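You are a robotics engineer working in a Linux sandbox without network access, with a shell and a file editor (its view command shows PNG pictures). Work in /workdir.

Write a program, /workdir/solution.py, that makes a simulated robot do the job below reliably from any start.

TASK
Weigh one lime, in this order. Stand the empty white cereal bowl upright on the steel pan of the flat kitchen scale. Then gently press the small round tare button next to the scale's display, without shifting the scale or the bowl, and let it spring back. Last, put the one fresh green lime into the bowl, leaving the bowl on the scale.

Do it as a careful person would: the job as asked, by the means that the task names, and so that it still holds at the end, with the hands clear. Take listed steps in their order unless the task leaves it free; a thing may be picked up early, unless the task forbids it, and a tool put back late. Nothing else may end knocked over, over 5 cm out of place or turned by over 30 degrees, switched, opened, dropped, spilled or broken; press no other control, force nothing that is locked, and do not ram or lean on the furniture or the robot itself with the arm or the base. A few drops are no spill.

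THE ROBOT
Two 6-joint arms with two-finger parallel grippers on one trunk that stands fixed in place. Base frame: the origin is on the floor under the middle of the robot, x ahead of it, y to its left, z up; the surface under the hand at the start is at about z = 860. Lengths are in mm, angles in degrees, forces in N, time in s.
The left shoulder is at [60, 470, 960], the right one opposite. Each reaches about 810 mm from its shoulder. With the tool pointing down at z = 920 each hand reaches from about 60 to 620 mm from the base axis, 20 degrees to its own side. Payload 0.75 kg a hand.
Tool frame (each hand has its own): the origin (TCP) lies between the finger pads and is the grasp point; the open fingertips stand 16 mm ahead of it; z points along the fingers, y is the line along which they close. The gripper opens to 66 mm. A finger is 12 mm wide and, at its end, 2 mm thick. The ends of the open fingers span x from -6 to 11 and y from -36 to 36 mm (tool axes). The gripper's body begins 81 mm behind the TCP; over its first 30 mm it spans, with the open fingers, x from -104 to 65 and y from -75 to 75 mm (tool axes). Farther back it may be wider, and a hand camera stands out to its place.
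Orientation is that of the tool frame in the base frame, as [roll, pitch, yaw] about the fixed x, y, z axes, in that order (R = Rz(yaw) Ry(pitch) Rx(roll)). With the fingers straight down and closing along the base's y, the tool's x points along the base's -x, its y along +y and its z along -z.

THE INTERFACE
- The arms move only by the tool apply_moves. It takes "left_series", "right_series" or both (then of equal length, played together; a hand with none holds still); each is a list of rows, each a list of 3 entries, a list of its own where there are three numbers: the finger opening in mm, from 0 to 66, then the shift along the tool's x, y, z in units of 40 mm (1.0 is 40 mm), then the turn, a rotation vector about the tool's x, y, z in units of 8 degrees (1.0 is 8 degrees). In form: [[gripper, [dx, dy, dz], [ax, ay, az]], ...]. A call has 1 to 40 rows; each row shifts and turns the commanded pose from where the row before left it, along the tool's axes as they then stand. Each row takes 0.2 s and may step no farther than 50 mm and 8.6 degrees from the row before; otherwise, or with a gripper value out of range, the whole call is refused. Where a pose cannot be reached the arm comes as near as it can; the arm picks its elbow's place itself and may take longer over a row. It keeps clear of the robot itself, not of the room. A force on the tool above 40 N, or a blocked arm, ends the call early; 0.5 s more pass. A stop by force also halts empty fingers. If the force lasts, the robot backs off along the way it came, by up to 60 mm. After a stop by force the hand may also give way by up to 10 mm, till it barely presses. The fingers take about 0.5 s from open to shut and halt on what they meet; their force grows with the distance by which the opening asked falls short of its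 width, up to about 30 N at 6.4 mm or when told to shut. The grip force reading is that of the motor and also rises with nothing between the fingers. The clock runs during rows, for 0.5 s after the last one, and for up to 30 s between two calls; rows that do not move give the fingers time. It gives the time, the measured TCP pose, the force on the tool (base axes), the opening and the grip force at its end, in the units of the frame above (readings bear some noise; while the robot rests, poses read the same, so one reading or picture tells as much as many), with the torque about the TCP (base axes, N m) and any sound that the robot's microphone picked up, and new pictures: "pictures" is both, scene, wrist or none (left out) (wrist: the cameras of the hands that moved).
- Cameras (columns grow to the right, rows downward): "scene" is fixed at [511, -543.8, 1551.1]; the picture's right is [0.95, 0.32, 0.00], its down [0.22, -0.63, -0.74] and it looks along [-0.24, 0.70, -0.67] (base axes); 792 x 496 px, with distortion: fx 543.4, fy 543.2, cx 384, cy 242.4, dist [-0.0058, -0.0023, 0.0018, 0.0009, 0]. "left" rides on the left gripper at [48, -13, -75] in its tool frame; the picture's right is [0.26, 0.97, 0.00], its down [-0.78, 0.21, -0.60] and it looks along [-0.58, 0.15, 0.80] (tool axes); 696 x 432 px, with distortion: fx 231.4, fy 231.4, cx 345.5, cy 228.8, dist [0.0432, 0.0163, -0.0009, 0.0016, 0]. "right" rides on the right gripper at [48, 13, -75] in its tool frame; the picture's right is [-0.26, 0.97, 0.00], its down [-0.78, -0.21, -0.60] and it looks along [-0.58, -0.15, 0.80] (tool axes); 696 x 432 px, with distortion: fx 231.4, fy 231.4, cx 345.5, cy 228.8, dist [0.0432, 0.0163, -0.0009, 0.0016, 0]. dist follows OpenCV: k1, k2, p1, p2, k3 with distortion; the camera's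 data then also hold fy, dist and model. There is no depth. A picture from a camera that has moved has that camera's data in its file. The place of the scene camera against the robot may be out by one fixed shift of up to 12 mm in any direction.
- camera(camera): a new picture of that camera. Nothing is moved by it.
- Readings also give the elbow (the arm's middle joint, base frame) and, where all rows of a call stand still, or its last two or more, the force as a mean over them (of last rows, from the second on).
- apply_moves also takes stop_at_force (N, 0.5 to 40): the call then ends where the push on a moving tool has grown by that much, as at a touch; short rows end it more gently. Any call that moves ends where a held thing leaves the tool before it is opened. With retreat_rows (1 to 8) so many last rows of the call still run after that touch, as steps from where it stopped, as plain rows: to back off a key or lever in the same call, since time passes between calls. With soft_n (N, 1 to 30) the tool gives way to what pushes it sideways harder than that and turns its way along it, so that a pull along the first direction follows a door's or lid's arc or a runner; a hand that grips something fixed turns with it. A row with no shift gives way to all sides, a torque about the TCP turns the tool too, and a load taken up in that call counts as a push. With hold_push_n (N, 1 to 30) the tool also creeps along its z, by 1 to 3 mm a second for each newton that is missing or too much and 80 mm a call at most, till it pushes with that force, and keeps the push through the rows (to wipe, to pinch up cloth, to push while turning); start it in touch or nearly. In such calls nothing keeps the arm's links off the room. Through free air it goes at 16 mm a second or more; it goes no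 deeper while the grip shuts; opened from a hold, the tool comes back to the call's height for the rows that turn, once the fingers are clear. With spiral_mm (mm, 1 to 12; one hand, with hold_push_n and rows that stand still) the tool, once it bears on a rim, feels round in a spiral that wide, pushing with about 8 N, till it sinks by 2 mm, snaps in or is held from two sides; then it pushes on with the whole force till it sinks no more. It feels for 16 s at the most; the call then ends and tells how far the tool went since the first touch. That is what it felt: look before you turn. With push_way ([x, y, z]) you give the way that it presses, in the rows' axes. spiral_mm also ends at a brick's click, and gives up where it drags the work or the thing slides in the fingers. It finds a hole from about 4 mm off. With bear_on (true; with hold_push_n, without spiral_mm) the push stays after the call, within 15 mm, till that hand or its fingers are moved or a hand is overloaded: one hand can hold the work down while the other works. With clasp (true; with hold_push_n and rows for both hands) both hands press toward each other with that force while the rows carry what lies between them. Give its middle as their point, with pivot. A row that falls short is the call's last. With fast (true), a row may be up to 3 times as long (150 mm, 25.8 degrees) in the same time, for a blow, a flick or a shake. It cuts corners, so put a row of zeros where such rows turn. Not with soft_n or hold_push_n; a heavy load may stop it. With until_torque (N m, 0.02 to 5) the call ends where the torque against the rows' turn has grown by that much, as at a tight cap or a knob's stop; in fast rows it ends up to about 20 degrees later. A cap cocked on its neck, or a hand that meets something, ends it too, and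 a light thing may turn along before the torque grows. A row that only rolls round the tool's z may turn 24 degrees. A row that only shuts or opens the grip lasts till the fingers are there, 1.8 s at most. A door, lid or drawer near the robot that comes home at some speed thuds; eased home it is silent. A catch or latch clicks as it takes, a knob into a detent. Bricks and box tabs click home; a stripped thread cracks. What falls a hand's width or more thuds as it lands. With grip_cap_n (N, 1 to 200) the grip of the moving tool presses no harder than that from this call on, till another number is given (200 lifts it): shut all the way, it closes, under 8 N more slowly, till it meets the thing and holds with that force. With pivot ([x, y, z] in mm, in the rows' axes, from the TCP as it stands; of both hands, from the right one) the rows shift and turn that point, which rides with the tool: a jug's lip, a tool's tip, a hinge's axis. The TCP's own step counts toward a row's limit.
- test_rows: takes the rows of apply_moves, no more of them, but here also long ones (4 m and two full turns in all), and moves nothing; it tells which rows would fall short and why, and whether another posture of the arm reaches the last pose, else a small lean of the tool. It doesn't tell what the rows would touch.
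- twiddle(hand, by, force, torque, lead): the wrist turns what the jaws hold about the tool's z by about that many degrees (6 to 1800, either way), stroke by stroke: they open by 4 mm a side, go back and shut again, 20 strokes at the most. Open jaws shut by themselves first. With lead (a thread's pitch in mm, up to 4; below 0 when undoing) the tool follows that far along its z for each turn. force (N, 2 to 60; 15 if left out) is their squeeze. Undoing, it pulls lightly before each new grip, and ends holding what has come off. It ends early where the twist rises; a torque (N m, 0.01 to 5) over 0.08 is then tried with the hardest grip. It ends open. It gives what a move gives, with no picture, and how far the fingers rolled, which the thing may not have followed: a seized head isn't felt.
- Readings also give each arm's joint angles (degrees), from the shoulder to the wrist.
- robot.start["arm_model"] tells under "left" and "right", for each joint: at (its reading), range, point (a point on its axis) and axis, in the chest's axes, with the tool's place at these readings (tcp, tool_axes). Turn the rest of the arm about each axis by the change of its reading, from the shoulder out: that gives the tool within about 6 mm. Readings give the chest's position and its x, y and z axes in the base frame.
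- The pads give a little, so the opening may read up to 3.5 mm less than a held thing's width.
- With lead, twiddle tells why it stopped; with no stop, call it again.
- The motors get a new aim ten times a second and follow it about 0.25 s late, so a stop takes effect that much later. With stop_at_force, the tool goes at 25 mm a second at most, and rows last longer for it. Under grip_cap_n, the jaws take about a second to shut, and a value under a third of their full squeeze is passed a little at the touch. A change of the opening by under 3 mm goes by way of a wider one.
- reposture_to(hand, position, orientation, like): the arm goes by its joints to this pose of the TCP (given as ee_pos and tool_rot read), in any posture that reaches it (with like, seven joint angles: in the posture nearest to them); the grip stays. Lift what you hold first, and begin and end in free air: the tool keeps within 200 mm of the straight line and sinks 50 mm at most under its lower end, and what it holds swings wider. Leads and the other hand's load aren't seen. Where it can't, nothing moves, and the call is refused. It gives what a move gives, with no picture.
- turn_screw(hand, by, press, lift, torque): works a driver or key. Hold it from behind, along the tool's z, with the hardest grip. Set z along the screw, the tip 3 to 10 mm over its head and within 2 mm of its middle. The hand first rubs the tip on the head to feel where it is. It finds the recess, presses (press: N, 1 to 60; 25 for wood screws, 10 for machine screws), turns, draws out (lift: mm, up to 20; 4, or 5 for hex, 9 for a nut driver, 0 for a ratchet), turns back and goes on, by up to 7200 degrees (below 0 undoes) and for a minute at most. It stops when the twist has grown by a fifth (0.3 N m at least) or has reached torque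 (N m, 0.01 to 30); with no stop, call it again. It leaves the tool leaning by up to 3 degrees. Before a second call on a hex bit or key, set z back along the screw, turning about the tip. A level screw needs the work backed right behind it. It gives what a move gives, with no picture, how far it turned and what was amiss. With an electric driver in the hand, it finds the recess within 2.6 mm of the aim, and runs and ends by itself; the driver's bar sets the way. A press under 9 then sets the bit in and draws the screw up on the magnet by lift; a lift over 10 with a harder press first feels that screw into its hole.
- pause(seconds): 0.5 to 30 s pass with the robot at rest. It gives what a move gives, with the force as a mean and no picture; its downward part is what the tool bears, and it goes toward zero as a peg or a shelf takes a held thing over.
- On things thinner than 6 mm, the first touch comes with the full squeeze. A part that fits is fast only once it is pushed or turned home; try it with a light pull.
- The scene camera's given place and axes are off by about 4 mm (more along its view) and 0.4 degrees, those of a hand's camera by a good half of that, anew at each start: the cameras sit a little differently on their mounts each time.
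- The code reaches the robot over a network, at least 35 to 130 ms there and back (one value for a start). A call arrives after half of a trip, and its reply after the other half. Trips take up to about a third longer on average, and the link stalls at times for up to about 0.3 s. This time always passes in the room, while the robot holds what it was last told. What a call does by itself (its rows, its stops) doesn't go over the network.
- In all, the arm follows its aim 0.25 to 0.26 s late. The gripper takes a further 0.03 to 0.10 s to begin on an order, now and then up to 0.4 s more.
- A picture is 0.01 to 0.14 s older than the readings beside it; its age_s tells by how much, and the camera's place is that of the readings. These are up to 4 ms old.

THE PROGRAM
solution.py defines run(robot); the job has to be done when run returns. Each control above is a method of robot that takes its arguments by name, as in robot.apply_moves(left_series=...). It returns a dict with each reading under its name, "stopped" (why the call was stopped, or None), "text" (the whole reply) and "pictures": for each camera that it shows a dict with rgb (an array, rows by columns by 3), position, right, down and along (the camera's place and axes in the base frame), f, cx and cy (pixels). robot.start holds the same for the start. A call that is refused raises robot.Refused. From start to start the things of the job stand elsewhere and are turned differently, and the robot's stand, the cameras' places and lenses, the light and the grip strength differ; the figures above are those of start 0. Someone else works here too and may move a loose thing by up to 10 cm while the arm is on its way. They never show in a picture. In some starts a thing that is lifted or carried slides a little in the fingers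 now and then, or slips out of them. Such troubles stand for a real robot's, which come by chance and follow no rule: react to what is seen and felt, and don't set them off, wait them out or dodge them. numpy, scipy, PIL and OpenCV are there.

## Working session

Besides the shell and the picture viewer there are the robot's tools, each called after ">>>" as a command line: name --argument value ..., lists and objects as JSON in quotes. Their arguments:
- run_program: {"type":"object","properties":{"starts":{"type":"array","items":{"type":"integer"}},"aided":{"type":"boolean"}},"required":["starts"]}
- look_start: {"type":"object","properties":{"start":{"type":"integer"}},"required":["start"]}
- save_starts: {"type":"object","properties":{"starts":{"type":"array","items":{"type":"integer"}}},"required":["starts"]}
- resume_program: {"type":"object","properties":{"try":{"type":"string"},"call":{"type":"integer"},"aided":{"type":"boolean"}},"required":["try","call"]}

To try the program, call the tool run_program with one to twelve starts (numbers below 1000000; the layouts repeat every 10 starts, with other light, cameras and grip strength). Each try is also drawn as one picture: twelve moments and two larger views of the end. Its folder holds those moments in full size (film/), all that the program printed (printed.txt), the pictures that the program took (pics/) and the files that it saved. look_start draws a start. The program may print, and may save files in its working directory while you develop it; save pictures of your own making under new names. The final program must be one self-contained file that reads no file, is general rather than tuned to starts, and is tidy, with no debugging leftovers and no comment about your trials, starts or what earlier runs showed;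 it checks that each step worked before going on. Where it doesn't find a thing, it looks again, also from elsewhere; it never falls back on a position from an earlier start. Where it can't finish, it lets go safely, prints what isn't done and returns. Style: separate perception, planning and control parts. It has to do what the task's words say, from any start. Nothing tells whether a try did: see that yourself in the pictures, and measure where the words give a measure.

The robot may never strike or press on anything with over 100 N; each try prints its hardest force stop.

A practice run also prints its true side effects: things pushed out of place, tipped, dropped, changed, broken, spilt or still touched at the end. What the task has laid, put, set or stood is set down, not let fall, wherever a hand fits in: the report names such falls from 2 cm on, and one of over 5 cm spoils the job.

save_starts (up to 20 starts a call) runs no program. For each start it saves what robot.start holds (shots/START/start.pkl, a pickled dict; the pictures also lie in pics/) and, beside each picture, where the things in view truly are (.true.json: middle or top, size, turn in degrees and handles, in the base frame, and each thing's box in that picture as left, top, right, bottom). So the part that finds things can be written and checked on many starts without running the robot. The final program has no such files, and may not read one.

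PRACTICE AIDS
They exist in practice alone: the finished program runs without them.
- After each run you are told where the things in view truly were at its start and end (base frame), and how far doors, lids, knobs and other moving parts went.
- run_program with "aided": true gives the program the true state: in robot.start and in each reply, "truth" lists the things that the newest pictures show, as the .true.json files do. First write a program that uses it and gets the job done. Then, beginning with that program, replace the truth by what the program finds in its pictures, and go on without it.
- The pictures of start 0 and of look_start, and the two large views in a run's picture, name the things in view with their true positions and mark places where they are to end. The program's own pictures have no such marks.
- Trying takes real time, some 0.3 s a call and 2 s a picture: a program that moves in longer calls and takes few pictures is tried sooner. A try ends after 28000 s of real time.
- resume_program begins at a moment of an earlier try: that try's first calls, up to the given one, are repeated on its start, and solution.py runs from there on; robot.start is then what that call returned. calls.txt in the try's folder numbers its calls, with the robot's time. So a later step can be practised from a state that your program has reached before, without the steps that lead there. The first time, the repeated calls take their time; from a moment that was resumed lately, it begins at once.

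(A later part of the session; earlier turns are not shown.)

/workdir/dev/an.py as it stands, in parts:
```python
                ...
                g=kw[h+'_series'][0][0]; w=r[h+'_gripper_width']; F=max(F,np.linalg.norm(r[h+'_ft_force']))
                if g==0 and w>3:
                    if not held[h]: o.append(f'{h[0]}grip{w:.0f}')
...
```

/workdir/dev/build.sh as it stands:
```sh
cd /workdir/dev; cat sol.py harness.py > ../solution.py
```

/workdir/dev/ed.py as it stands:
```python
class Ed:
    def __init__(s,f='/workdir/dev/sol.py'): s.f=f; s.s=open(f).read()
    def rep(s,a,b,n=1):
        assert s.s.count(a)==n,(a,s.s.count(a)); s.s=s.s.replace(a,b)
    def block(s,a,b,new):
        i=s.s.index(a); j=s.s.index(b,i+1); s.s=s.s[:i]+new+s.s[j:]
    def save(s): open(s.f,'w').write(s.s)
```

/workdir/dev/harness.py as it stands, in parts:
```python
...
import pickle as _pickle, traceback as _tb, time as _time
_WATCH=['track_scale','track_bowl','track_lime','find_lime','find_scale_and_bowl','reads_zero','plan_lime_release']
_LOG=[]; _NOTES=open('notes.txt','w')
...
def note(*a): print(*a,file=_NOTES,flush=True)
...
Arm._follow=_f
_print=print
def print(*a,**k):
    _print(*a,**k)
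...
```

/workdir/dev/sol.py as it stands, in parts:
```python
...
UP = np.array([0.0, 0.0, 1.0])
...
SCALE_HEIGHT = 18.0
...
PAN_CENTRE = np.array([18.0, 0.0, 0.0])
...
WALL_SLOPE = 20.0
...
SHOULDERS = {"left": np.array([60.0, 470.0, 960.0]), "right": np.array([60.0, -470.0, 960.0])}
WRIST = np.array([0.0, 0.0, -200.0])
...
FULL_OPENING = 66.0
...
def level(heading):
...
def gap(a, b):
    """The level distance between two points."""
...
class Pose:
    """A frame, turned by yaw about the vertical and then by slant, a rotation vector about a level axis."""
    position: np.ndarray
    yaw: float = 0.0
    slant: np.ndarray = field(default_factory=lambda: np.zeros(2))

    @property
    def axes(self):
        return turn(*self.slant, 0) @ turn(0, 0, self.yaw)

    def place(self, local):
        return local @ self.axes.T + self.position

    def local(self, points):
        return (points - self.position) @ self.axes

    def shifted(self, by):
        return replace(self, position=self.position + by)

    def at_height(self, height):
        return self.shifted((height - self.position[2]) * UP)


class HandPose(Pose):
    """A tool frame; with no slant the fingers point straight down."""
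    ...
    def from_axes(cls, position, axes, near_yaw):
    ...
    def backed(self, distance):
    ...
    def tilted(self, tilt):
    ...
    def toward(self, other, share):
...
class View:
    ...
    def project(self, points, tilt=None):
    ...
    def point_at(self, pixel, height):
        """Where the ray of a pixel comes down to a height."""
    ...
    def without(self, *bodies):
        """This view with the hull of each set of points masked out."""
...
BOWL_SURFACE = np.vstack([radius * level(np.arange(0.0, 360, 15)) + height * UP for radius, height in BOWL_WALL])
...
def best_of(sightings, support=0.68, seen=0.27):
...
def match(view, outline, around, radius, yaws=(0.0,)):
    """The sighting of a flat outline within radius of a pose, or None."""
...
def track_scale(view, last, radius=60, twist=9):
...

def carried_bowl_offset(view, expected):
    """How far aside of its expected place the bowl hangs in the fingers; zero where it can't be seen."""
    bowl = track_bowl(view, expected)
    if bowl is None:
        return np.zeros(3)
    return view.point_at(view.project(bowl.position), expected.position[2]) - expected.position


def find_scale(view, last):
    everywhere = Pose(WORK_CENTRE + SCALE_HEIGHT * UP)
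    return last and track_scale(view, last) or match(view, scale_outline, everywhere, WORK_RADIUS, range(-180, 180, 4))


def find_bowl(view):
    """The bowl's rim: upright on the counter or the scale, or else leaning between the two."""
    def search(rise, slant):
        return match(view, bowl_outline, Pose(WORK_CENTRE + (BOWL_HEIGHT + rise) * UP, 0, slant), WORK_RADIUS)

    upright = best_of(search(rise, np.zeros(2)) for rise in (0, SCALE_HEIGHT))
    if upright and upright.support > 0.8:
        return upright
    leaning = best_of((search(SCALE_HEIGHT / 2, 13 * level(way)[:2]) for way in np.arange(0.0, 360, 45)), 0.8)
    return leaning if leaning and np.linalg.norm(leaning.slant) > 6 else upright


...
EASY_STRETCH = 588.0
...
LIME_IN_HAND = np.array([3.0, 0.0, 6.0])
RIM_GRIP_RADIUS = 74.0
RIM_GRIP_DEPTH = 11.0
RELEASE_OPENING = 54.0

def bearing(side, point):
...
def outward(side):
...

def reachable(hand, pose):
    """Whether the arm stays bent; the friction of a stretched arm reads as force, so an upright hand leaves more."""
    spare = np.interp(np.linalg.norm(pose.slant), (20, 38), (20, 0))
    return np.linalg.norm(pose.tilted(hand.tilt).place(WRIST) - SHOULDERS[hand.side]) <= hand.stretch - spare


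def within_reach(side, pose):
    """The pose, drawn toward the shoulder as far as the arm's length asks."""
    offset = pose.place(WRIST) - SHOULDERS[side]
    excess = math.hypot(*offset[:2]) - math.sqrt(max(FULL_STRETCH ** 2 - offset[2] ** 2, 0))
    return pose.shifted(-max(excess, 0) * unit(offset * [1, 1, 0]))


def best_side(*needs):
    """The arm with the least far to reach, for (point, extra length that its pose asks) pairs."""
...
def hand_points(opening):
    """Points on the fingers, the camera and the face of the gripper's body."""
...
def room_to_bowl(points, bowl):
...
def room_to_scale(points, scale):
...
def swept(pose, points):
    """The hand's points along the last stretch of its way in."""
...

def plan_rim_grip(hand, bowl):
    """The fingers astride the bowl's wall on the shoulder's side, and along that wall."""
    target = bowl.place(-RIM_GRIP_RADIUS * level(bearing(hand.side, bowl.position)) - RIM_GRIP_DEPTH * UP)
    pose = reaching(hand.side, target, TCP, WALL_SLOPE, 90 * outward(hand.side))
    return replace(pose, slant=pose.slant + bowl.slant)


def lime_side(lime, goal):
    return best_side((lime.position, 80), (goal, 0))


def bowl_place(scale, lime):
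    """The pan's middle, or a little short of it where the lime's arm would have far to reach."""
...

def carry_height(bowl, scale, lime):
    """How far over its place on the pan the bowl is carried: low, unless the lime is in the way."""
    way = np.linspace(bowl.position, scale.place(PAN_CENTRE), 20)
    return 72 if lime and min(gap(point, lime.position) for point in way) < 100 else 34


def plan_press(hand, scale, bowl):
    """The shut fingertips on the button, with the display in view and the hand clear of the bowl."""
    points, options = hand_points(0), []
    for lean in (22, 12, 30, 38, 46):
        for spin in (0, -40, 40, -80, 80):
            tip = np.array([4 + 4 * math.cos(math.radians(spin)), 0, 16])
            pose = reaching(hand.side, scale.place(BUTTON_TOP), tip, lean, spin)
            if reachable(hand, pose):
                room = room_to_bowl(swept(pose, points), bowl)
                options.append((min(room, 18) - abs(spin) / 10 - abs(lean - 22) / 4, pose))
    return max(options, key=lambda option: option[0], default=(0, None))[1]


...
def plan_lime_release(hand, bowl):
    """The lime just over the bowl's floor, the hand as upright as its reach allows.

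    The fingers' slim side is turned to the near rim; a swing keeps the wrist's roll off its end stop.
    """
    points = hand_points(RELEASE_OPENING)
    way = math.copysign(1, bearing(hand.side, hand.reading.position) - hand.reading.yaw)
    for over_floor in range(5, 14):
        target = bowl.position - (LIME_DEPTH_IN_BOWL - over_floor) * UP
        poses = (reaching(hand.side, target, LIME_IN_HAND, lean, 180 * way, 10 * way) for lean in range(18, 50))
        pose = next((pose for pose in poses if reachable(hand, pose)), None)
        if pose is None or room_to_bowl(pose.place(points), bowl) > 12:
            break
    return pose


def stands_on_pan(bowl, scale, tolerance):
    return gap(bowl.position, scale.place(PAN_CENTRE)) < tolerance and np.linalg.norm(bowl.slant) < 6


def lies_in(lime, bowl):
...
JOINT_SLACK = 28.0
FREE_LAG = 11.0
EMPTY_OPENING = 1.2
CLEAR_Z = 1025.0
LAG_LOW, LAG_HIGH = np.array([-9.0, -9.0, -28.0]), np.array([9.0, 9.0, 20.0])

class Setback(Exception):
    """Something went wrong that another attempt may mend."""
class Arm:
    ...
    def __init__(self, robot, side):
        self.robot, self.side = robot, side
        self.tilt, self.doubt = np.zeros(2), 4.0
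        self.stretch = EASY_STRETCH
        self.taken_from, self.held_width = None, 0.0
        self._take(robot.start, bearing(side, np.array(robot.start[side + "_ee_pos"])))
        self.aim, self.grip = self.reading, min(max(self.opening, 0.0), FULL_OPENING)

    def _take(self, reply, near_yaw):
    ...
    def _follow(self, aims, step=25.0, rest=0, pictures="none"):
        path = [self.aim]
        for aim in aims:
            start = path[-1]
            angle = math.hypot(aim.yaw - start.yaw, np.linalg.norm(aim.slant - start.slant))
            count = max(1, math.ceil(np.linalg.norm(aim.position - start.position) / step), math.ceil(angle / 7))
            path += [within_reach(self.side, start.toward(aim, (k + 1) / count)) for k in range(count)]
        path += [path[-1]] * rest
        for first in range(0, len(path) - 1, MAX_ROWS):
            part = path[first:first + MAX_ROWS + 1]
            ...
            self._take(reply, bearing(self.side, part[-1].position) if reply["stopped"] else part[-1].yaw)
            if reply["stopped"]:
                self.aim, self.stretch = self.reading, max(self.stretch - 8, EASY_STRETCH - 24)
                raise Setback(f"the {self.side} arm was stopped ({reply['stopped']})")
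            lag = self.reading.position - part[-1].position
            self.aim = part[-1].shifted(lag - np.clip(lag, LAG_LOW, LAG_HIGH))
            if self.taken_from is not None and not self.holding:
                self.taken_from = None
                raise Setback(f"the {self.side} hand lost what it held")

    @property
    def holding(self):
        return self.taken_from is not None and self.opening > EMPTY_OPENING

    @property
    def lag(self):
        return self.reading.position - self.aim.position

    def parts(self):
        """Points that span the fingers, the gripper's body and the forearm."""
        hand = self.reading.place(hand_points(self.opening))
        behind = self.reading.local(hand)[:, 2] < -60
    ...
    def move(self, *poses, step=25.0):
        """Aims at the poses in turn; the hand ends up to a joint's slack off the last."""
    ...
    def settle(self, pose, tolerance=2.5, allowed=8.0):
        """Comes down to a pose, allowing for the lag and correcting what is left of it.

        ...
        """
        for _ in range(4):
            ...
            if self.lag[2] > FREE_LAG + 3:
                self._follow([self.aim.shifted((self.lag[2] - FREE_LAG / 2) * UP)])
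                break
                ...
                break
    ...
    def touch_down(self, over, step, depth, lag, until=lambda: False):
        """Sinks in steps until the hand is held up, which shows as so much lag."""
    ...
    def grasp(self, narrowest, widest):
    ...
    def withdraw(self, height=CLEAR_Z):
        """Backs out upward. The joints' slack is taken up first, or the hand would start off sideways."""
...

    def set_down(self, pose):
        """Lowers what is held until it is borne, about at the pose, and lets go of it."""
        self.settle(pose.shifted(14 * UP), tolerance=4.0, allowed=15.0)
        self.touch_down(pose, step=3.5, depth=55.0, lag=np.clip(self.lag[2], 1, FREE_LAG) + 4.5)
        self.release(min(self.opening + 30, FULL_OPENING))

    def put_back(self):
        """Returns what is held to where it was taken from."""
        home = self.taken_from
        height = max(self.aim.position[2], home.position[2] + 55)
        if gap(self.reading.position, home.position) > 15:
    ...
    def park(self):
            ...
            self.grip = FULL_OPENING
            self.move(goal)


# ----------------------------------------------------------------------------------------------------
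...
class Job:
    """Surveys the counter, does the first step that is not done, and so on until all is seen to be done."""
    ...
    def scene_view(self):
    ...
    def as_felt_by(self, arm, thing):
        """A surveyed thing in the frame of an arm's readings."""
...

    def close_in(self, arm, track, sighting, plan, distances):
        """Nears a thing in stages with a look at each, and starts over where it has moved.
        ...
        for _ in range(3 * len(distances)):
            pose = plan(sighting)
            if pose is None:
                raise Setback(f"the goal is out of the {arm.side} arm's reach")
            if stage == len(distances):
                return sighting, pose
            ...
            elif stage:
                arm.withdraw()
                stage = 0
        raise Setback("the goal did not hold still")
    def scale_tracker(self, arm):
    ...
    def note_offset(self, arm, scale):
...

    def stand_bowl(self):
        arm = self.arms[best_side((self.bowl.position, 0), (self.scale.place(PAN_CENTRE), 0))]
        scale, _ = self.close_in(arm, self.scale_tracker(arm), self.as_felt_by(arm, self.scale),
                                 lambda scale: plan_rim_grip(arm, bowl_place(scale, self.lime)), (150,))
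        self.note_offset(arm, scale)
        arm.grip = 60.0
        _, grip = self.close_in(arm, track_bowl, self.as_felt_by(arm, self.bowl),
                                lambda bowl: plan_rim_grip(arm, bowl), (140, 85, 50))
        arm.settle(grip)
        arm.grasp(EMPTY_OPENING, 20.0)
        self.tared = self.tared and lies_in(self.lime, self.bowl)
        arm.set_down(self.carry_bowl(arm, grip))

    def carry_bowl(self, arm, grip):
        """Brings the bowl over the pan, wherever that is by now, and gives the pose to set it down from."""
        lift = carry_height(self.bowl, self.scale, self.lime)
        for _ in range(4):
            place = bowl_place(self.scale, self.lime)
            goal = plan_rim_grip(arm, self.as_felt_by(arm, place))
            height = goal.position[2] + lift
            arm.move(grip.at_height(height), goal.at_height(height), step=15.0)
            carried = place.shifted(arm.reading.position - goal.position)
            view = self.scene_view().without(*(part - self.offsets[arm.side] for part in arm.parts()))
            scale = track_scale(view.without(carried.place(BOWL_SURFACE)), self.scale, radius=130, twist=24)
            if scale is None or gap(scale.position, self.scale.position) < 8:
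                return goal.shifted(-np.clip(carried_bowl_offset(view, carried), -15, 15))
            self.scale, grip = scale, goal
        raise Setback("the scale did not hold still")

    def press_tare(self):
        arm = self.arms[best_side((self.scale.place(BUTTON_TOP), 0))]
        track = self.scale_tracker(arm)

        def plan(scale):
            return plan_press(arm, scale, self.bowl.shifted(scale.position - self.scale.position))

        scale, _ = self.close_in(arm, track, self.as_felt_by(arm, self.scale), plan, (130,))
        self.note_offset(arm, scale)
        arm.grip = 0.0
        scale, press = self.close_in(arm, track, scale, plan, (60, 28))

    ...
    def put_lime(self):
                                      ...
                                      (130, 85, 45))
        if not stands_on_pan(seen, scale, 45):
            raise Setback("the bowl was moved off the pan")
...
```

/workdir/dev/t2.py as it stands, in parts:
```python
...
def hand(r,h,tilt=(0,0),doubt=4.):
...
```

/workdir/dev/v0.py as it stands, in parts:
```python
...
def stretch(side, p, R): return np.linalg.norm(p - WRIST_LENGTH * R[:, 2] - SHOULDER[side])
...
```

>>> resume_program --try "008_start17" --call 14

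```text
start 17: the program ran to its end; ended at 62 s after 15 calls; force stops 0; side effects: none; picture: runs/010_start17/film.png
truly, at the start (base frame, mm): cereal bowl middle [440.0, 180.0, 894.0], turned -90.0 degrees; kitchen scale pan top [498.0, -20.0, 878.0], turned -90.0 degrees; kitchen scale tare button middle [394.0, -75.0, 879.0], slid to -0.0 (shut 0.0, open 2.0); lime middle [295.0, -225.0, 883.0], turned -6.0 degrees; kitchen scale middle [480.0, -20.0, 869.0], turned -90.0 degrees; teaspoon middle [530.0, -160.0, 867.0], turned -5.0 degrees; mug middle [550.0, -270.0, 907.0], turned -130.0 degrees; measuring jug middle [560.0, 350.0, 932.0], turned -120.0 degrees; mug middle [510.0, -390.0, 907.0], turned -160.0 degrees
truly, at the end (base frame, mm): cereal bowl middle [493.0, 87.0, 905.0], turned -73.0 degrees; kitchen scale pan top [499.0, -22.0, 878.0], turned -90.0 degrees; kitchen scale tare button middle [394.0, -77.0, 879.0], slid to -0.0 (shut 0.0, open 2.0); lime middle [295.0, -225.0, 883.0], turned -6.0 degrees; mug middle [510.0, -390.0, 907.0], turned -160.0 degrees; measuring jug middle [560.0, 350.0, 932.0], turned -120.0 degrees; mug middle [550.0, -270.0, 907.0], turned -130.0 degrees; teaspoon middle [530.0, -160.0, 867.0], turned -5.0 degrees; kitchen scale middle [481.0, -22.0, 869.0], turned -90.0 degrees
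truly, parts that move: kitchen scale tare button slides from 0 (shut) to 2 (open) mm: -0 at the start, -0 to -0 on the way, -0 at the end
park 39.0 [ 270.6  314.4 1116.4] lag [ 5.6 -5.6 -3.6] rot [0.  0.6] -0.9 [36.2, -17.2, 0.0, 97.3, 0.4, 100.5, -54.7] 66.1
 42.0 [ 410.5   80.3 1084.7] lag [-1.5  0.3 -0.3] rot [-0.   0.3] 0.1 [48.0, 20.6, 0.0, 59.3, 0.2, 80.4, -89.9] 66.1
 44.0 [ 337.7  218.6 1048.4] lag [ 2.7 -4.4 -6.6] rot [0.5 1.2] -0.6 [41.9, -9.0, 0.0, 104.4, 0.4, 65.8, -90.7] 66.1
 45.3 [ 346.6  211.4 1010. ] lag [ 1.6 -1.6  5. ] rot [-0.7 -0.3] -0.3 [41.9, -6.9, 0.0, 109.9, 0.4, 56.3, -90.7] 66.1
 46.3 [357.5 202.1 979.9] lag [ 1.5 -1.9  4.9] rot [-0.6 -0.2] -0.3 [41.8, -2.7, 0.0, 111.2, 0.4, 50.8, -90.7] 66.1
 47.9 [ 358.7  200.8 1086. ] lag [  2.7  -3.2 -14. ] rot [0.7 1.5] -0.6 [41.8, -3.8, 0.0, 91.5, 0.5, 74.0, -90.9] 66.1
park 49.9 [ 271.1  314.5 1115.9] lag [ 6.1 -5.5 -4.1] rot [-0.3  0.4] -1.3 [36.0, -17.4, 0.0, 97.5, 0.5, 100.1, -55.2] 66.1
t: 50.8
left_ee_pos: [268.3, 318.0, 1114.6]
left_tool_rot: [-178.9, -0.6, 90.0]
left_ft_force: [7.1, -3.4, 1.8]
left_torque: [-0.27, -0.22, -0.03]
left_gripper_width: 66.1
left_grasp_force: 0.0
left_joint angles: [36.0, -17.5, 0.0, 97.9, 0.1, 100.9, -54.0]
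left_elbow: [32.6, 492.2, 1265.0]
right_ee_pos: [264.4, -320.5, 1118.3]
right_tool_rot: [179.9, 0.3, -90.1]
right_ft_force: [2.0, 1.3, -0.4]
right_torque: [0.02, 0.02, -0.05]
right_gripper_width: 65.9
right_grasp_force: 0.1
right_joint angles: [36.0, -19.1, 0.0, 98.5, 0.2, 100.5, -53.9]
right_elbow: [28.3, -496.1, 1262.6]
chest position: [0.1, 0.1, 960.1]
chest axes: [[1.0, 0.0, 0.0], [0.0, 1.0, 0.0], [0.0, 0.0, 1.0]]
rep 50.8 [ 268.3  318.  1114.6] lag [ 3.3 -2.  -5.4] rot [0.6 1.1] 0.0 [36.0, -17.5, 0.0, 97.9, 0.1, 100.9, -54.0] 66.1
 53.8 [ 411.4   84.  1077.9] lag [-0.6  4.  -7.1] rot [1.  0.8] 0.4 [47.7, 20.7, 0.0, 60.1, 0.0, 80.5, -89.8] 66.1
 56.0 [ 335.7  220.  1042.7] lag [  0.7  -3.  -12.3] rot [1.4 1.5] -0.2 [42.3, -8.9, 0.0, 105.1, -0.3, 65.9, -89.8] 66.1
 57.2 [ 344.1  213.6 1005.2] lag [-0.9  0.6  0.2] rot [0.3 0.3] 0.1 [42.2, -6.7, 0.0, 110.5, -0.2, 56.6, -89.7] 66.1
 58.2 [354.4 204.2 975.6] lag [-1.6  0.2  0.6] rot [0.3 0.3] 0.0 [42.1, -2.6, 0.0, 111.8, -0.2, 51.2, -89.7] 66.1
 59.8 [ 358.3  201.4 1081. ] lag [  2.3  -2.6 -19. ] rot [1.7 1.9] 0.0 [42.0, -3.4, 0.0, 91.8, -0.1, 74.2, -89.9] 66.1
park 61.9 [ 268.6  315.7 1113.3] lag [ 3.6 -4.3 -6.7] rot [0.7 1. ] -0.5 [36.5, -17.3, 0.0, 97.9, 0.0, 100.6, -54.1] 66.1
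```

```bash
cd /workdir/runs/010_start17 && ls . film && cut -c1-200 calls.txt
```

```text
.:
calls.txt
film
film.png
printed.txt
solution.py

film:
00_0s.png
01_7s.png
02_14s.png
03_20s.png
04_27s.png
05_34s.png
06_34s.png
07_42s.png
08_48s.png
09_54s.png
10_60s.png
11_62s.png
1 3.4 s apply_moves
2 6.6 s apply_moves
3 6.7 s camera
4 13.7 s apply_moves
5 16.6 s apply_moves
6 18.5 s apply_moves
7 20.2 s apply_moves
8 21.8 s apply_moves
9 23.3 s apply_moves
10 25.2 s apply_moves
11 26.8 s apply_moves
12 28.7 s apply_moves
13 30.3 s apply_moves
14 34.1 s apply_moves
15 35.6 s apply_moves
16 39.0 s apply_moves
17 42.0 s apply_moves
18 44.0 s apply_moves
19 45.3 s apply_moves
20 46.3 s apply_moves
21 47.9 s apply_moves
22 49.9 s apply_moves
23 50.8 s reposture_to
24 53.8 s apply_moves
25 56.0 s apply_moves
26 57.2 s apply_moves
27 58.2 s apply_moves
28 59.8 s apply_moves
29 61.9 s apply_moves
```

View /workdir/runs/010_start17/film.png

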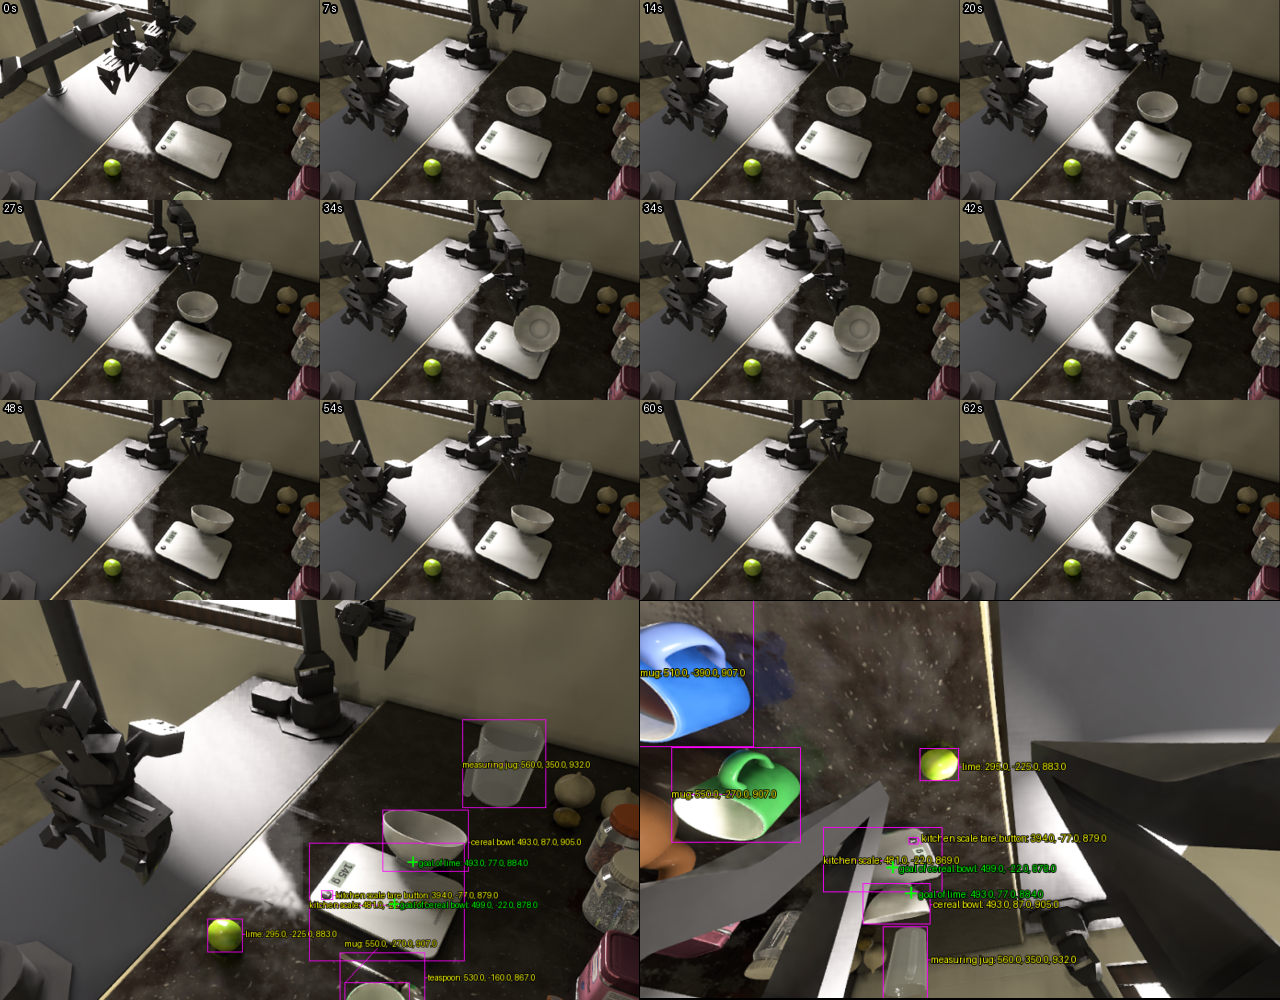

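```bash
cd /workdir/dev && cp sol.py sol_v7.py && cat > e4.py <<'E'
from ed import Ed
e=Ed()
# perception
e.block("def carried_bowl_offset(","def find_scale(",'''def find_carried_bowl(view, expected, heading):
    """The bowl in the fingers, put at its expected height; it may droop on its far side, along the heading."""
    droops = (Pose(expected.position - 1.3 * droop * UP, 0, droop * level(heading + 90)[:2]) for droop in (2, 11, 20))
    bowl = best_of(match(view, bowl_outline, around, 50) for around in droops)
    return bowl and replace(bowl, position=view.point_at(view.project(bowl.position), expected.position[2]))


''')
e.rep('''    leaning = best_of((search(SCALE_HEIGHT / 2, 13 * level(way)[:2]) for way in np.arange(0.0, 360, 45)), 0.8)
''','''    slants = (lean * level(way)[:2] for lean in (13, 24) for way in np.arange(0.0, 360, 40))
    leaning = best_of((search(SCALE_HEIGHT / 2, slant) for slant in slants), 0.8)
''')
# planning
e.rep('''RIM_GRIP_RADIUS = 74.0
RIM_GRIP_DEPTH = 11.0
''','''PAD_CENTRE = np.array([5.0, 0.0, 0.0])
RIM_GRIP_RADIUS = 70.0
RIM_GRIP_DEPTH = 20.0
RIM_OPENING = 56.0
BOWL_CARRY_HEIGHT = 55.0
BOWL_HOVER_HEIGHT = 38.0
LIME_CARRY_HEIGHT = 62.0
''')
e.block("def reachable(","def within_reach",'''def stretch(hand, pose):
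    return np.linalg.norm(pose.tilted(hand.tilt).place(WRIST) - SHOULDERS[hand.side])


def reachable(hand, pose):
    """Whether the arm stays well bent; a stretched arm's friction reads as force, so lean is spent first."""
    return stretch(hand, pose) <= hand.stretch_limit - np.interp(np.linalg.norm(pose.slant), (20, 38), (20, 0))


''')
e.block("def plan_rim_grip(","def lime_side",'''def rim_grip(side, bowl, around=0.0):
    """The fingers astride the bowl's wall and along it, so many degrees around from the shoulder's side."""
    heading = bearing(side, bowl.position) + around
    upright = HandPose(np.zeros(3), heading - 90 * outward(side), WALL_SLOPE * level(heading - 90)[:2])
    tipped = Pose(bowl.position, 0, bowl.slant)
    axes = tipped.axes @ upright.axes
    target = tipped.place(-RIM_GRIP_RADIUS * level(heading) - RIM_GRIP_DEPTH * UP)
    return HandPose.from_axes(target - axes @ PAD_CENTRE, axes, upright.yaw)


def bowl_in_hand(hand):
    """Where a rim grip holds the bowl's middle, and the heading from the fingers to it."""
    pose = hand.reading.tilted(-hand.tilt)
    heading = pose.yaw + 90 * outward(hand.side)
    return Pose(pose.place(PAD_CENTRE) + RIM_GRIP_RADIUS * level(heading) + RIM_GRIP_DEPTH * UP), heading


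def plan_bowl_grip(hand, bowl, scale):
    """A rim grip on the shoulder's side, or farther around where the hand has no room there."""
    points, options = hand_points(RIM_OPENING), []
    for around in (0, -20, 20, -40, 40, -60, 60):
        pose = rim_grip(hand.side, bowl, around)
        if stretch(hand, pose) <= EASY_STRETCH:
            way = swept(pose, points)
            room = min(room_to_scale(way, scale), way[:, 2].min() - scale.position[2] + SCALE_HEIGHT)
            options.append((min(room, 14) - abs(around) / 8, pose))
    return best_option(options)


''')
e.block("def carry_height(","def plan_press",'''def plan_bowl_carry(start, goal):
    """Level and well clear of the scale's edge, then down a little over the pan."""
    return start.toward(goal, 0.6).at_height(goal.position[2] + BOWL_CARRY_HEIGHT), goal.shifted(BOWL_HOVER_HEIGHT * UP)


''')
e.rep('''    return max(options, key=lambda option: option[0], default=(0, None))[1]
''','''    return best_option(options)
''',2)
e.rep('''def rim_grip(side''','''def best_option(options):
    """The pose of the best (merit, pose) pair, or None."""
    return max(options, key=lambda option: option[0], default=(0, None))[1]


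def rim_grip(side''')
e.rep("for over_floor in range(5, 14):","for over_floor in range(6, 17):")
e.rep("room_to_bowl(pose.place(points), bowl) > 12:","room_to_bowl(pose.place(points), bowl) > 13.5:")
e.rep('''def stands_on_pan(''','''def plan_lime_carry(grip, entry, bowl):
    """Low over the counter while the hand turns, and up only just short of the bowl."""
    low = grip.position[2] + LIME_CARRY_HEIGHT
    share = np.clip((gap(grip.position, bowl.position) - 150) / max(gap(grip.position, entry.position), 1), 0, 1)
    if share == 0:
        return (grip.at_height(entry.position[2] + 20),)
    near = replace(grip.toward(entry, share), yaw=entry.yaw)
    return grip.at_height(low), near.at_height(low), near.at_height(entry.position[2] + 15)


def stands_on_pan(''')
# control
e.rep("FREE_LAG = 11.0","FREE_LAG = 5.0")
e.rep("CLEAR_Z = 1025.0","CLEAR_Z = 1030.0")
e.rep("np.array([-9.0, -9.0, -28.0]), np.array([9.0, 9.0, 20.0])","np.array([-11.0, -11.0, -38.0]), np.array([11.0, 11.0, 18.0])")
e.rep("        self.stretch = EASY_STRETCH\n","        self.stretch_limit = EASY_STRETCH\n")
e.block('''            if reply["stopped"]:
                self.aim, self.stretch''','''    @property
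    def holding''','''            lag = self.reading.position - part[-1].position
            self.aim = self.reading if reply["stopped"] else part[-1].shifted(lag - np.clip(lag, LAG_LOW, LAG_HIGH))
            if self.taken_from is not None and not self.holding:
                self.taken_from = None
                raise Setback(f"the {self.side} hand lost what it held")
            if reply["stopped"]:
                self.stretch_limit = max(self.stretch_limit - 8, EASY_STRETCH - 24)
                raise Setback(f"the {self.side} arm was stopped ({reply['stopped']})")

    def _anchor(self):
        """Commands the aim outright: rows only step it, and the start or a stop leave it uncertain."""
        angles = Rotation.from_matrix(self.aim.axes).as_euler("xyz", degrees=True)
        reply = self.robot.reposture_to(hand=self.side, position=self.aim.position.tolist(),
                                        orientation=angles.tolist(), like=self.reply[self.side + "_joint angles"])
        self._take(reply, self.aim.yaw)

''')
e.rep('''            self.move(goal)
''','''            self.move(goal)
            self._anchor()
''')
e.rep("self._follow([self.aim.shifted((self.lag[2] - FREE_LAG / 2) * UP)])","self._follow([self.aim.shifted(self.lag[2] * UP)])")
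e.block("    def set_down(self","    def put_back",'''    def set_down(self, pose):
        """Lowers what is held until it is borne, at the pose or sooner if it has slid, and lets go of it."""
        self.settle(pose.shifted(24 * UP), tolerance=4.0, allowed=20.0)
        self.touch_down(pose, step=3.5, depth=60.0, lag=np.clip(self.lag[2], -4, 1.5) + 4.5,
                        until=lambda: self.reading.position[2] < pose.position[2] - 7)
        self.release(min(self.opening + 30, FULL_OPENING))

''')
e.rep("height = max(self.aim.position[2], home.position[2] + 55)","height = max(self.aim.position[2], home.position[2] + 80)")
# job
e.block("    def stand_bowl(self):","    def press_tare",'''    def stand_bowl(self):
        arm = self.arms[best_side((self.bowl.position, 0), (self.scale.place(PAN_CENTRE), 0))]
        scale, _ = self.close_in(arm, self.scale_tracker(arm), self.as_felt_by(arm, self.scale),
                                 lambda scale: plan_bowl_grip(arm, bowl_place(scale, self.lime), scale), (160,))
        self.note_offset(arm, scale)
        arm.grip = RIM_OPENING
        bowl, grip = self.close_in(arm, track_bowl, self.as_felt_by(arm, self.bowl),
                                   lambda bowl: plan_bowl_grip(arm, bowl, scale), (150, 98, 60))
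        arm.settle(grip)
        arm.grasp(EMPTY_OPENING, 22.0)
        self.tared = self.tared and lies_in(self.lime, self.bowl)
        height = max(self.bowl_goal(arm).position[2] + BOWL_CARRY_HEIGHT, grip.position[2] + 45)
        lifted = rim_grip(arm.side, Pose(bowl.position)).at_height(height)
        arm.move(grip.at_height(height), lifted, step=15.0)
        self.inspect_load(arm)
        arm.set_down(self.carry_bowl(arm, lifted))

    def bowl_goal(self, arm):
        return rim_grip(arm.side, self.as_felt_by(arm, bowl_place(self.scale, self.lime)))

    def inspect_load(self, arm):
        """Sees that the bowl hangs well and where the scale is now; gives how far the bowl hangs aside."""
        offset = self.offsets[arm.side]
        expected, heading = bowl_in_hand(arm)
        expected = expected.shifted(-offset)
        view = self.scene_view().without(*(part - offset for part in arm.parts()))
        bowl = find_carried_bowl(view, expected, heading) or expected
        if gap(bowl.position, expected.position) > 24 or np.linalg.norm(bowl.slant) > 10:
            raise Setback("the bowl slid in the fingers")
        scale = track_scale(view.without(bowl.place(BOWL_SURFACE)), self.scale, radius=130, twist=24)
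        if scale and gap(scale.position, self.scale.position) > 8:
            self.scale = scale
        return np.clip(bowl.position - expected.position, -12, 12)

    def carry_bowl(self, arm, start):
        """Brings the bowl over the pan, wherever that is by now, and gives the pose to set it down at."""
        for _ in range(3):
            scale, goal = self.scale, self.bowl_goal(arm)
            if stretch(arm, goal) > EASY_STRETCH:
                break
            arm.move(*plan_bowl_carry(start, goal), step=15.0)
            aside = self.inspect_load(arm)
            if self.scale is scale:
                return goal.shifted(-aside)
            start = goal
        raise Setback("the scale was moved away")

''')
e.block('''        arm.withdraw()
        seen, release''','''        if not stands_on_pan(seen''','''
        def plan(bowl):
            return plan_lime_release(arm, bowl)

        distances = (110, 72, 42)
        arm.move(*plan_lime_carry(grip, self.planned(arm, plan(bowl)).backed(distances[0]), bowl))
        seen, release = self.close_in(arm, track_bowl_past_lime, bowl, plan, distances)
''')
e.rep('''            pose = plan(sighting)
            if pose is None:
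                raise Setback(f"the goal is out of the {arm.side} arm's reach")
''','''            pose = self.planned(arm, plan(sighting))
''')
e.rep('''    def close_in(self''','''    @staticmethod
    def planned(arm, pose):
        if pose is None:
            raise Setback(f"the goal is out of the {arm.side} arm's reach")
        return pose

    def close_in(self''')
e.save()
h=Ed('/workdir/dev/harness.py'); h.rep("'reads_zero',","'reads_zero','find_carried_bowl',"); 
h.rep('''_print=print
''','''_il=Job.inspect_load
def _i(s,a):
    e=bowl_in_hand(a)[0].shifted(-s.offsets[a.side]); note('    expected',e.position); return _il(s,a)
Job.inspect_load=_i
_print=print
''')
h.save()
a=Ed('/workdir/dev/an.py'); a.rep("if g==0 and w>3:","if g==0 and w>1.2:"); a.save()
E
python3 e4.py && sh build.sh && python3 -m pyflakes sol.py; python3 - <<'E'
import sys; sys.path.insert(0,'/workdir/dev')
from sol import *
import types
np.set_printoptions(suppress=True,precision=1)
h=types.SimpleNamespace(side='left',tilt=np.zeros(2),stretch_limit=588)
sc=Pose(np.array([480.,-20,878]))
for b in (Pose(np.array([440.,180,928])),Pose(np.array([498.,-20,946])),Pose(np.array([548.,-20,946])),Pose(np.array([493.,101,936]),0,np.array([-25.,0]))):
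    p=plan_bowl_grip(h,b,sc); h.reading=p
    print(p.position,round(p.yaw),p.slant,round(stretch(h,p)),bowl_in_hand(h)[0].position, p.place(hand_points(56))[:,2].min())
E
```

```text
[381.3 218.5 908. ] -127 [-12.1 -15.9] 366 [440. 180. 928.] 882.7043137676554
[447.6  28.9 926. ] -138 [-14.9 -13.3] 541 [498. -20. 946.] 900.7043137676554
[495.1  26.1 926. ] -135 [-14.2 -14.1] 574 [548. -20. 946.] 900.7043137676554
[425.7 110.5 909.5] -106 [-31.  -19.7] 412 [494.6  95.2 927.5] 879.285465945813
python3.13: No module named pyflakes
```

>>> run_program --starts '[24,17,16,9,18,5,0,13]' --aided true

```text
start 24: the program ran to its end; ended at 155 s after 91 calls; force stops 0; side effects: none; picture: runs/011_start24/film.png
truly, at the start (base frame, mm): cereal bowl middle [440.0, 180.0, 894.0], turned -90.0 degrees; kitchen scale pan top [498.0, -20.0, 878.0], turned -90.0 degrees; kitchen scale tare button middle [394.0, -75.0, 879.0], slid to -0.0 (shut 0.0, open 2.0); lime middle [431.0, -272.0, 883.0], turned 146.0 degrees; kitchen scale middle [480.0, -20.0, 869.0], turned -90.0 degrees; measuring jug middle [560.0, 350.0, 932.0], turned -120.0 degrees; teaspoon middle [530.0, -160.0, 867.0], turned -5.0 degrees; mug middle [550.0, -270.0, 907.0], turned -130.0 degrees; mug middle [510.0, -390.0, 907.0], turned -160.0 degrees
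truly, at the end (base frame, mm): cereal bowl middle [497.0, -22.0, 912.0], turned -99.0 degrees; kitchen scale pan top [498.0, -20.0, 878.0], turned -90.0 degrees; kitchen scale tare button middle [394.0, -75.0, 879.0], slid to -0.0 (shut 0.0, open 2.0); lime middle [504.0, -21.0, 909.0], turned -136.0 degrees; mug middle [510.0, -390.0, 907.0], turned -160.0 degrees; measuring jug middle [560.0, 350.0, 932.0], turned -120.0 degrees; mug middle [550.0, -270.0, 907.0], turned -130.0 degrees; teaspoon middle [530.0, -160.0, 867.0], turned -5.0 degrees; kitchen scale middle [480.0, -20.0, 869.0], turned -90.0 degrees
truly, parts that move: kitchen scale tare button slides from 0 (shut) to 2 (open) mm: -0 at the start, -0 to 2 on the way, -0 at the end; kettle switch turns from 0 (shut) to 14 (open) degrees: 0 at the start, 0 to 0 on the way, 0 at the end
Setback: the bowl slid in the fingers.
Done: the bowl is on the scale, tared, with the lime in it.

start 17: the program ran to its end; ended at 116 s after 68 calls; force stops 0; side effects: none; picture: runs/011_start17/film.png
truly, at the start (base frame, mm): cereal bowl middle [440.0, 180.0, 894.0], turned -90.0 degrees; kitchen scale pan top [498.0, -20.0, 878.0], turned -90.0 degrees; kitchen scale tare button middle [394.0, -75.0, 879.0], slid to -0.0 (shut 0.0, open 2.0); lime middle [295.0, -225.0, 883.0], turned -6.0 degrees; kitchen scale middle [480.0, -20.0, 869.0], turned -90.0 degrees; teaspoon middle [530.0, -160.0, 867.0], turned -5.0 degrees; mug middle [550.0, -270.0, 907.0], turned -130.0 degrees; measuring jug middle [560.0, 350.0, 932.0], turned -120.0 degrees; mug middle [510.0, -390.0, 907.0], turned -160.0 degrees
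truly, at the end (base frame, mm): cereal bowl middle [497.0, -17.0, 912.0], turned -99.0 degrees; kitchen scale pan top [498.0, -20.0, 878.0], turned -90.0 degrees; kitchen scale tare button middle [394.0, -75.0, 879.0], slid to -0.0 (shut 0.0, open 2.0); lime middle [499.0, -18.0, 909.0], turned 39.0 degrees; mug middle [510.0, -390.0, 907.0], turned -160.0 degrees; measuring jug middle [560.0, 350.0, 932.0], turned -120.0 degrees; mug middle [550.0, -270.0, 907.0], turned -130.0 degrees; teaspoon middle [530.0, -160.0, 867.0], turned -5.0 degrees; kitchen scale middle [480.0, -20.0, 869.0], turned -90.0 degrees
truly, parts that move: kitchen scale tare button slides from 0 (shut) to 2 (open) mm: -0 at the start, -0 to 2 on the way, -0 at the end
Done: the bowl is on the scale, tared, with the lime in it.

start 16: the program ran to its end; ended at 151 s after 88 calls; force stops 0; side effects: none; picture: runs/011_start16/film.png
truly, at the start (base frame, mm): cereal bowl middle [440.0, 180.0, 894.0], turned -90.0 degrees; kitchen scale pan top [498.0, -20.0, 878.0], turned -90.0 degrees; kitchen scale tare button middle [394.0, -75.0, 879.0], slid to -0.0 (shut 0.0, open 2.0); lime middle [381.0, -233.0, 883.0], turned -155.0 degrees; kitchen scale middle [480.0, -20.0, 869.0], turned -90.0 degrees; teaspoon middle [530.0, -160.0, 867.0], turned -5.0 degrees; mug middle [550.0, -270.0, 907.0], turned -130.0 degrees; measuring jug middle [560.0, 350.0, 932.0], turned -120.0 degrees; mug middle [510.0, -390.0, 907.0], turned -160.0 degrees
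truly, at the end (base frame, mm): cereal bowl middle [495.0, -15.0, 912.0], turned -103.0 degrees; kitchen scale pan top [498.0, -20.0, 878.0], turned -90.0 degrees; kitchen scale tare button middle [394.0, -75.0, 879.0], slid to -0.0 (shut 0.0, open 2.0); lime middle [498.0, -5.0, 909.0], turned 44.0 degrees; mug middle [510.0, -390.0, 907.0], turned -160.0 degrees; measuring jug middle [560.0, 350.0, 932.0], turned -120.0 degrees; mug middle [550.0, -270.0, 907.0], turned -130.0 degrees; teaspoon middle [530.0, -160.0, 867.0], turned -5.0 degrees; kitchen scale middle [480.0, -20.0, 869.0], turned -90.0 degrees
truly, parts that move: kitchen scale tare button slides from 0 (shut) to 2 (open) mm: -0 at the start, -0 to 2 on the way, -0 at the end; kettle switch turns from 0 (shut) to 14 (open) degrees: 0 at the start, 0 to 0 on the way, 0 at the end
Setback: the bowl slid in the fingers.
Done: the bowl is on the scale, tared, with the lime in it.

start 9: the program ran to its end; ended at 113 s after 63 calls; force stops 0; side effects: none; picture: runs/011_start9/film.png
truly, at the start (base frame, mm): cereal bowl middle [440.0, 180.0, 894.0], turned -90.0 degrees; kitchen scale pan top [498.0, -20.0, 878.0], turned -90.0 degrees; kitchen scale tare button middle [394.0, -75.0, 879.0], slid to -0.0 (shut 0.0, open 2.0); lime middle [283.0, -53.0, 883.0], turned -172.0 degrees; kitchen scale middle [480.0, -20.0, 869.0], turned -90.0 degrees; teaspoon middle [530.0, -160.0, 867.0], turned -5.0 degrees; mug middle [550.0, -270.0, 907.0], turned -130.0 degrees; measuring jug middle [560.0, 350.0, 932.0], turned -120.0 degrees; mug middle [510.0, -390.0, 907.0], turned -160.0 degrees
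truly, at the end (base frame, mm): cereal bowl middle [504.0, -23.0, 912.0], turned -100.0 degrees; kitchen scale tare button middle [394.0, -75.0, 879.0], slid to -0.0 (shut 0.0, open 2.0); lime middle [503.0, -13.0, 909.0], turned 64.0 degrees; mug middle [510.0, -390.0, 907.0], turned -160.0 degrees; measuring jug middle [560.0, 350.0, 932.0], turned -120.0 degrees; mug middle [550.0, -270.0, 907.0], turned -130.0 degrees; teaspoon middle [530.0, -160.0, 867.0], turned -5.0 degrees; kitchen scale middle [480.0, -20.0, 869.0], turned -90.0 degrees
truly, parts that move: kitchen scale tare button slides from 0 (shut) to 2 (open) mm: -0 at the start, -0 to 2 on the way, -0 at the end
Done: the bowl is on the scale, tared, with the lime in it.

start 18: the program ran to its end; ended at 112 s after 63 calls; force stops 0; side effects: none; picture: runs/011_start18/film.png
truly, at the start (base frame, mm): cereal bowl middle [490.0, 230.0, 894.0], turned -90.0 degrees; kitchen scale pan top [548.0, 30.0, 878.0], turned -90.0 degrees; kitchen scale tare button middle [444.0, -25.0, 879.0], slid to -0.0 (shut 0.0, open 2.0); lime middle [302.0, -168.0, 883.0], turned 123.0 degrees; kitchen scale middle [530.0, 30.0, 869.0], turned -90.0 degrees; teaspoon middle [580.0, -110.0, 867.0], turned -5.0 degrees; mug middle [600.0, -220.0, 907.0], turned -130.0 degrees; measuring jug middle [610.0, 400.0, 932.0], turned -120.0 degrees; mug middle [560.0, -340.0, 907.0], turned -160.0 degrees
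truly, at the end (base frame, mm): cereal bowl middle [531.0, 14.0, 912.0], turned -115.0 degrees; kitchen scale pan top [548.0, 30.0, 878.0], turned -90.0 degrees; kitchen scale tare button middle [444.0, -25.0, 879.0], slid to -0.0 (shut 0.0, open 2.0); lime middle [539.0, 26.0, 909.0], turned -121.0 degrees; mug middle [560.0, -340.0, 907.0], turned -160.0 degrees; measuring jug middle [610.0, 400.0, 932.0], turned -120.0 degrees; mug middle [600.0, -220.0, 907.0], turned -130.0 degrees
truly, parts that move: kitchen scale tare button slides from 0 (shut) to 2 (open) mm: -0 at the start, -0 to 2 on the way, -0 at the end
Done: the bowl is on the scale, tared, with the lime in it.

start 5: the program ran to its end; ended at 156 s after 91 calls; force stops 0; side effects: none; picture: runs/011_start5/film.png
truly, at the start (base frame, mm): cereal bowl middle [490.0, 180.0, 894.0], turned -90.0 degrees; kitchen scale pan top [548.0, -20.0, 878.0], turned -90.0 degrees; kitchen scale tare button middle [444.0, -75.0, 879.0], slid to -0.0 (shut 0.0, open 2.0); lime middle [340.0, -230.0, 883.0], turned -170.0 degrees; kitchen scale middle [530.0, -20.0, 869.0], turned -90.0 degrees; teaspoon middle [580.0, -160.0, 867.0], turned -5.0 degrees; mug middle [600.0, -270.0, 907.0], turned -130.0 degrees
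truly, at the end (base frame, mm): cereal bowl middle [545.0, -21.0, 912.0], turned -109.0 degrees; kitchen scale tare button middle [444.0, -75.0, 879.0], slid to -0.0 (shut 0.0, open 2.0); lime middle [553.0, -8.0, 909.0], turned 49.0 degrees; mug middle [560.0, -390.0, 907.0], turned -160.0 degrees; measuring jug middle [610.0, 350.0, 932.0], turned -120.0 degrees; mug middle [600.0, -270.0, 907.0], turned -130.0 degrees; teaspoon middle [580.0, -160.0, 867.0], turned -5.0 degrees
truly, parts that move: kitchen scale tare button slides from 0 (shut) to 2 (open) mm: -0 at the start, -0 to 2 on the way, -0 at the end; kettle switch turns from 0 (shut) to 14 (open) degrees: 0 at the start, 0 to 0 on the way, 0 at the end
Setback: the bowl slid in the fingers.
Done: the bowl is on the scale, tared, with the lime in it.

start 0: the program ran to its end; ended at 126 s after 69 calls; force stops 0; side effects: none; picture: runs/011_start0/film.png
truly, at the start (base frame, mm): cereal bowl middle [490.0, 230.0, 894.0], turned -90.0 degrees; kitchen scale pan top [548.0, 30.0, 878.0], turned -90.0 degrees; kitchen scale tare button middle [444.0, -25.0, 879.0], slid to -0.0 (shut 0.0, open 2.0); lime middle [423.0, -167.0, 883.0], turned -149.0 degrees; kitchen scale middle [530.0, 30.0, 869.0], turned -90.0 degrees; teaspoon middle [580.0, -110.0, 867.0], turned -5.0 degrees; mug middle [600.0, -220.0, 907.0], turned -130.0 degrees; measuring jug middle [610.0, 400.0, 932.0], turned -120.0 degrees
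truly, at the end (base frame, mm): cereal bowl middle [538.0, 19.0, 912.0], turned -101.0 degrees; kitchen scale pan top [548.0, 30.0, 878.0], turned -90.0 degrees; kitchen scale tare button middle [444.0, -25.0, 879.0], slid to -0.0 (shut 0.0, open 2.0); lime middle [551.0, 32.0, 910.0], turned 39.0 degrees; mug middle [560.0, -340.0, 907.0], turned -160.0 degrees; measuring jug middle [610.0, 400.0, 932.0], turned -120.0 degrees; mug middle [600.0, -220.0, 907.0], turned -130.0 degrees
truly, parts that move: kitchen scale tare button slides from 0 (shut) to 2 (open) mm: -0 at the start, -0 to 2 on the way, -0 at the end; kettle switch turns from 0 (shut) to 14 (open) degrees: 0 at the start, 0 to 0 on the way, 0 at the end
Done: the bowl is on the scale, tared, with the lime in it.

start 13: the program ran to its end; ended at 123 s after 67 calls; force stops 0; side effects: none; picture: runs/011_start13/film.png
truly, at the start (base frame, mm): cereal bowl middle [490.0, 230.0, 894.0], turned -90.0 degrees; kitchen scale pan top [548.0, 30.0, 878.0], turned -90.0 degrees; kitchen scale tare button middle [444.0, -25.0, 879.0], slid to -0.0 (shut 0.0, open 2.0); lime middle [282.0, -59.0, 883.0], turned 122.0 degrees; kitchen scale middle [530.0, 30.0, 869.0], turned -90.0 degrees; teaspoon middle [580.0, -110.0, 867.0], turned -5.0 degrees; mug middle [600.0, -220.0, 907.0], turned -130.0 degrees; measuring jug middle [610.0, 400.0, 932.0], turned -120.0 degrees
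truly, at the end (base frame, mm): cereal bowl middle [569.0, 29.0, 912.0], turned -104.0 degrees; kitchen scale pan top [548.0, 30.0, 878.0], turned -90.0 degrees; kitchen scale tare button middle [444.0, -25.0, 879.0], slid to -0.0 (shut 0.0, open 2.0); lime middle [576.0, 12.0, 910.0], turned -70.0 degrees; mug middle [560.0, -340.0, 907.0], turned -160.0 degrees; measuring jug middle [610.0, 400.0, 932.0], turned -120.0 degrees; mug middle [600.0, -220.0, 907.0], turned -130.0 degrees
truly, parts that move: kitchen scale tare button slides from 0 (shut) to 2 (open) mm: -0 at the start, -0 to 2 on the way, -0 at the end
Done: the bowl is on the scale, tared, with the lime in it.
```

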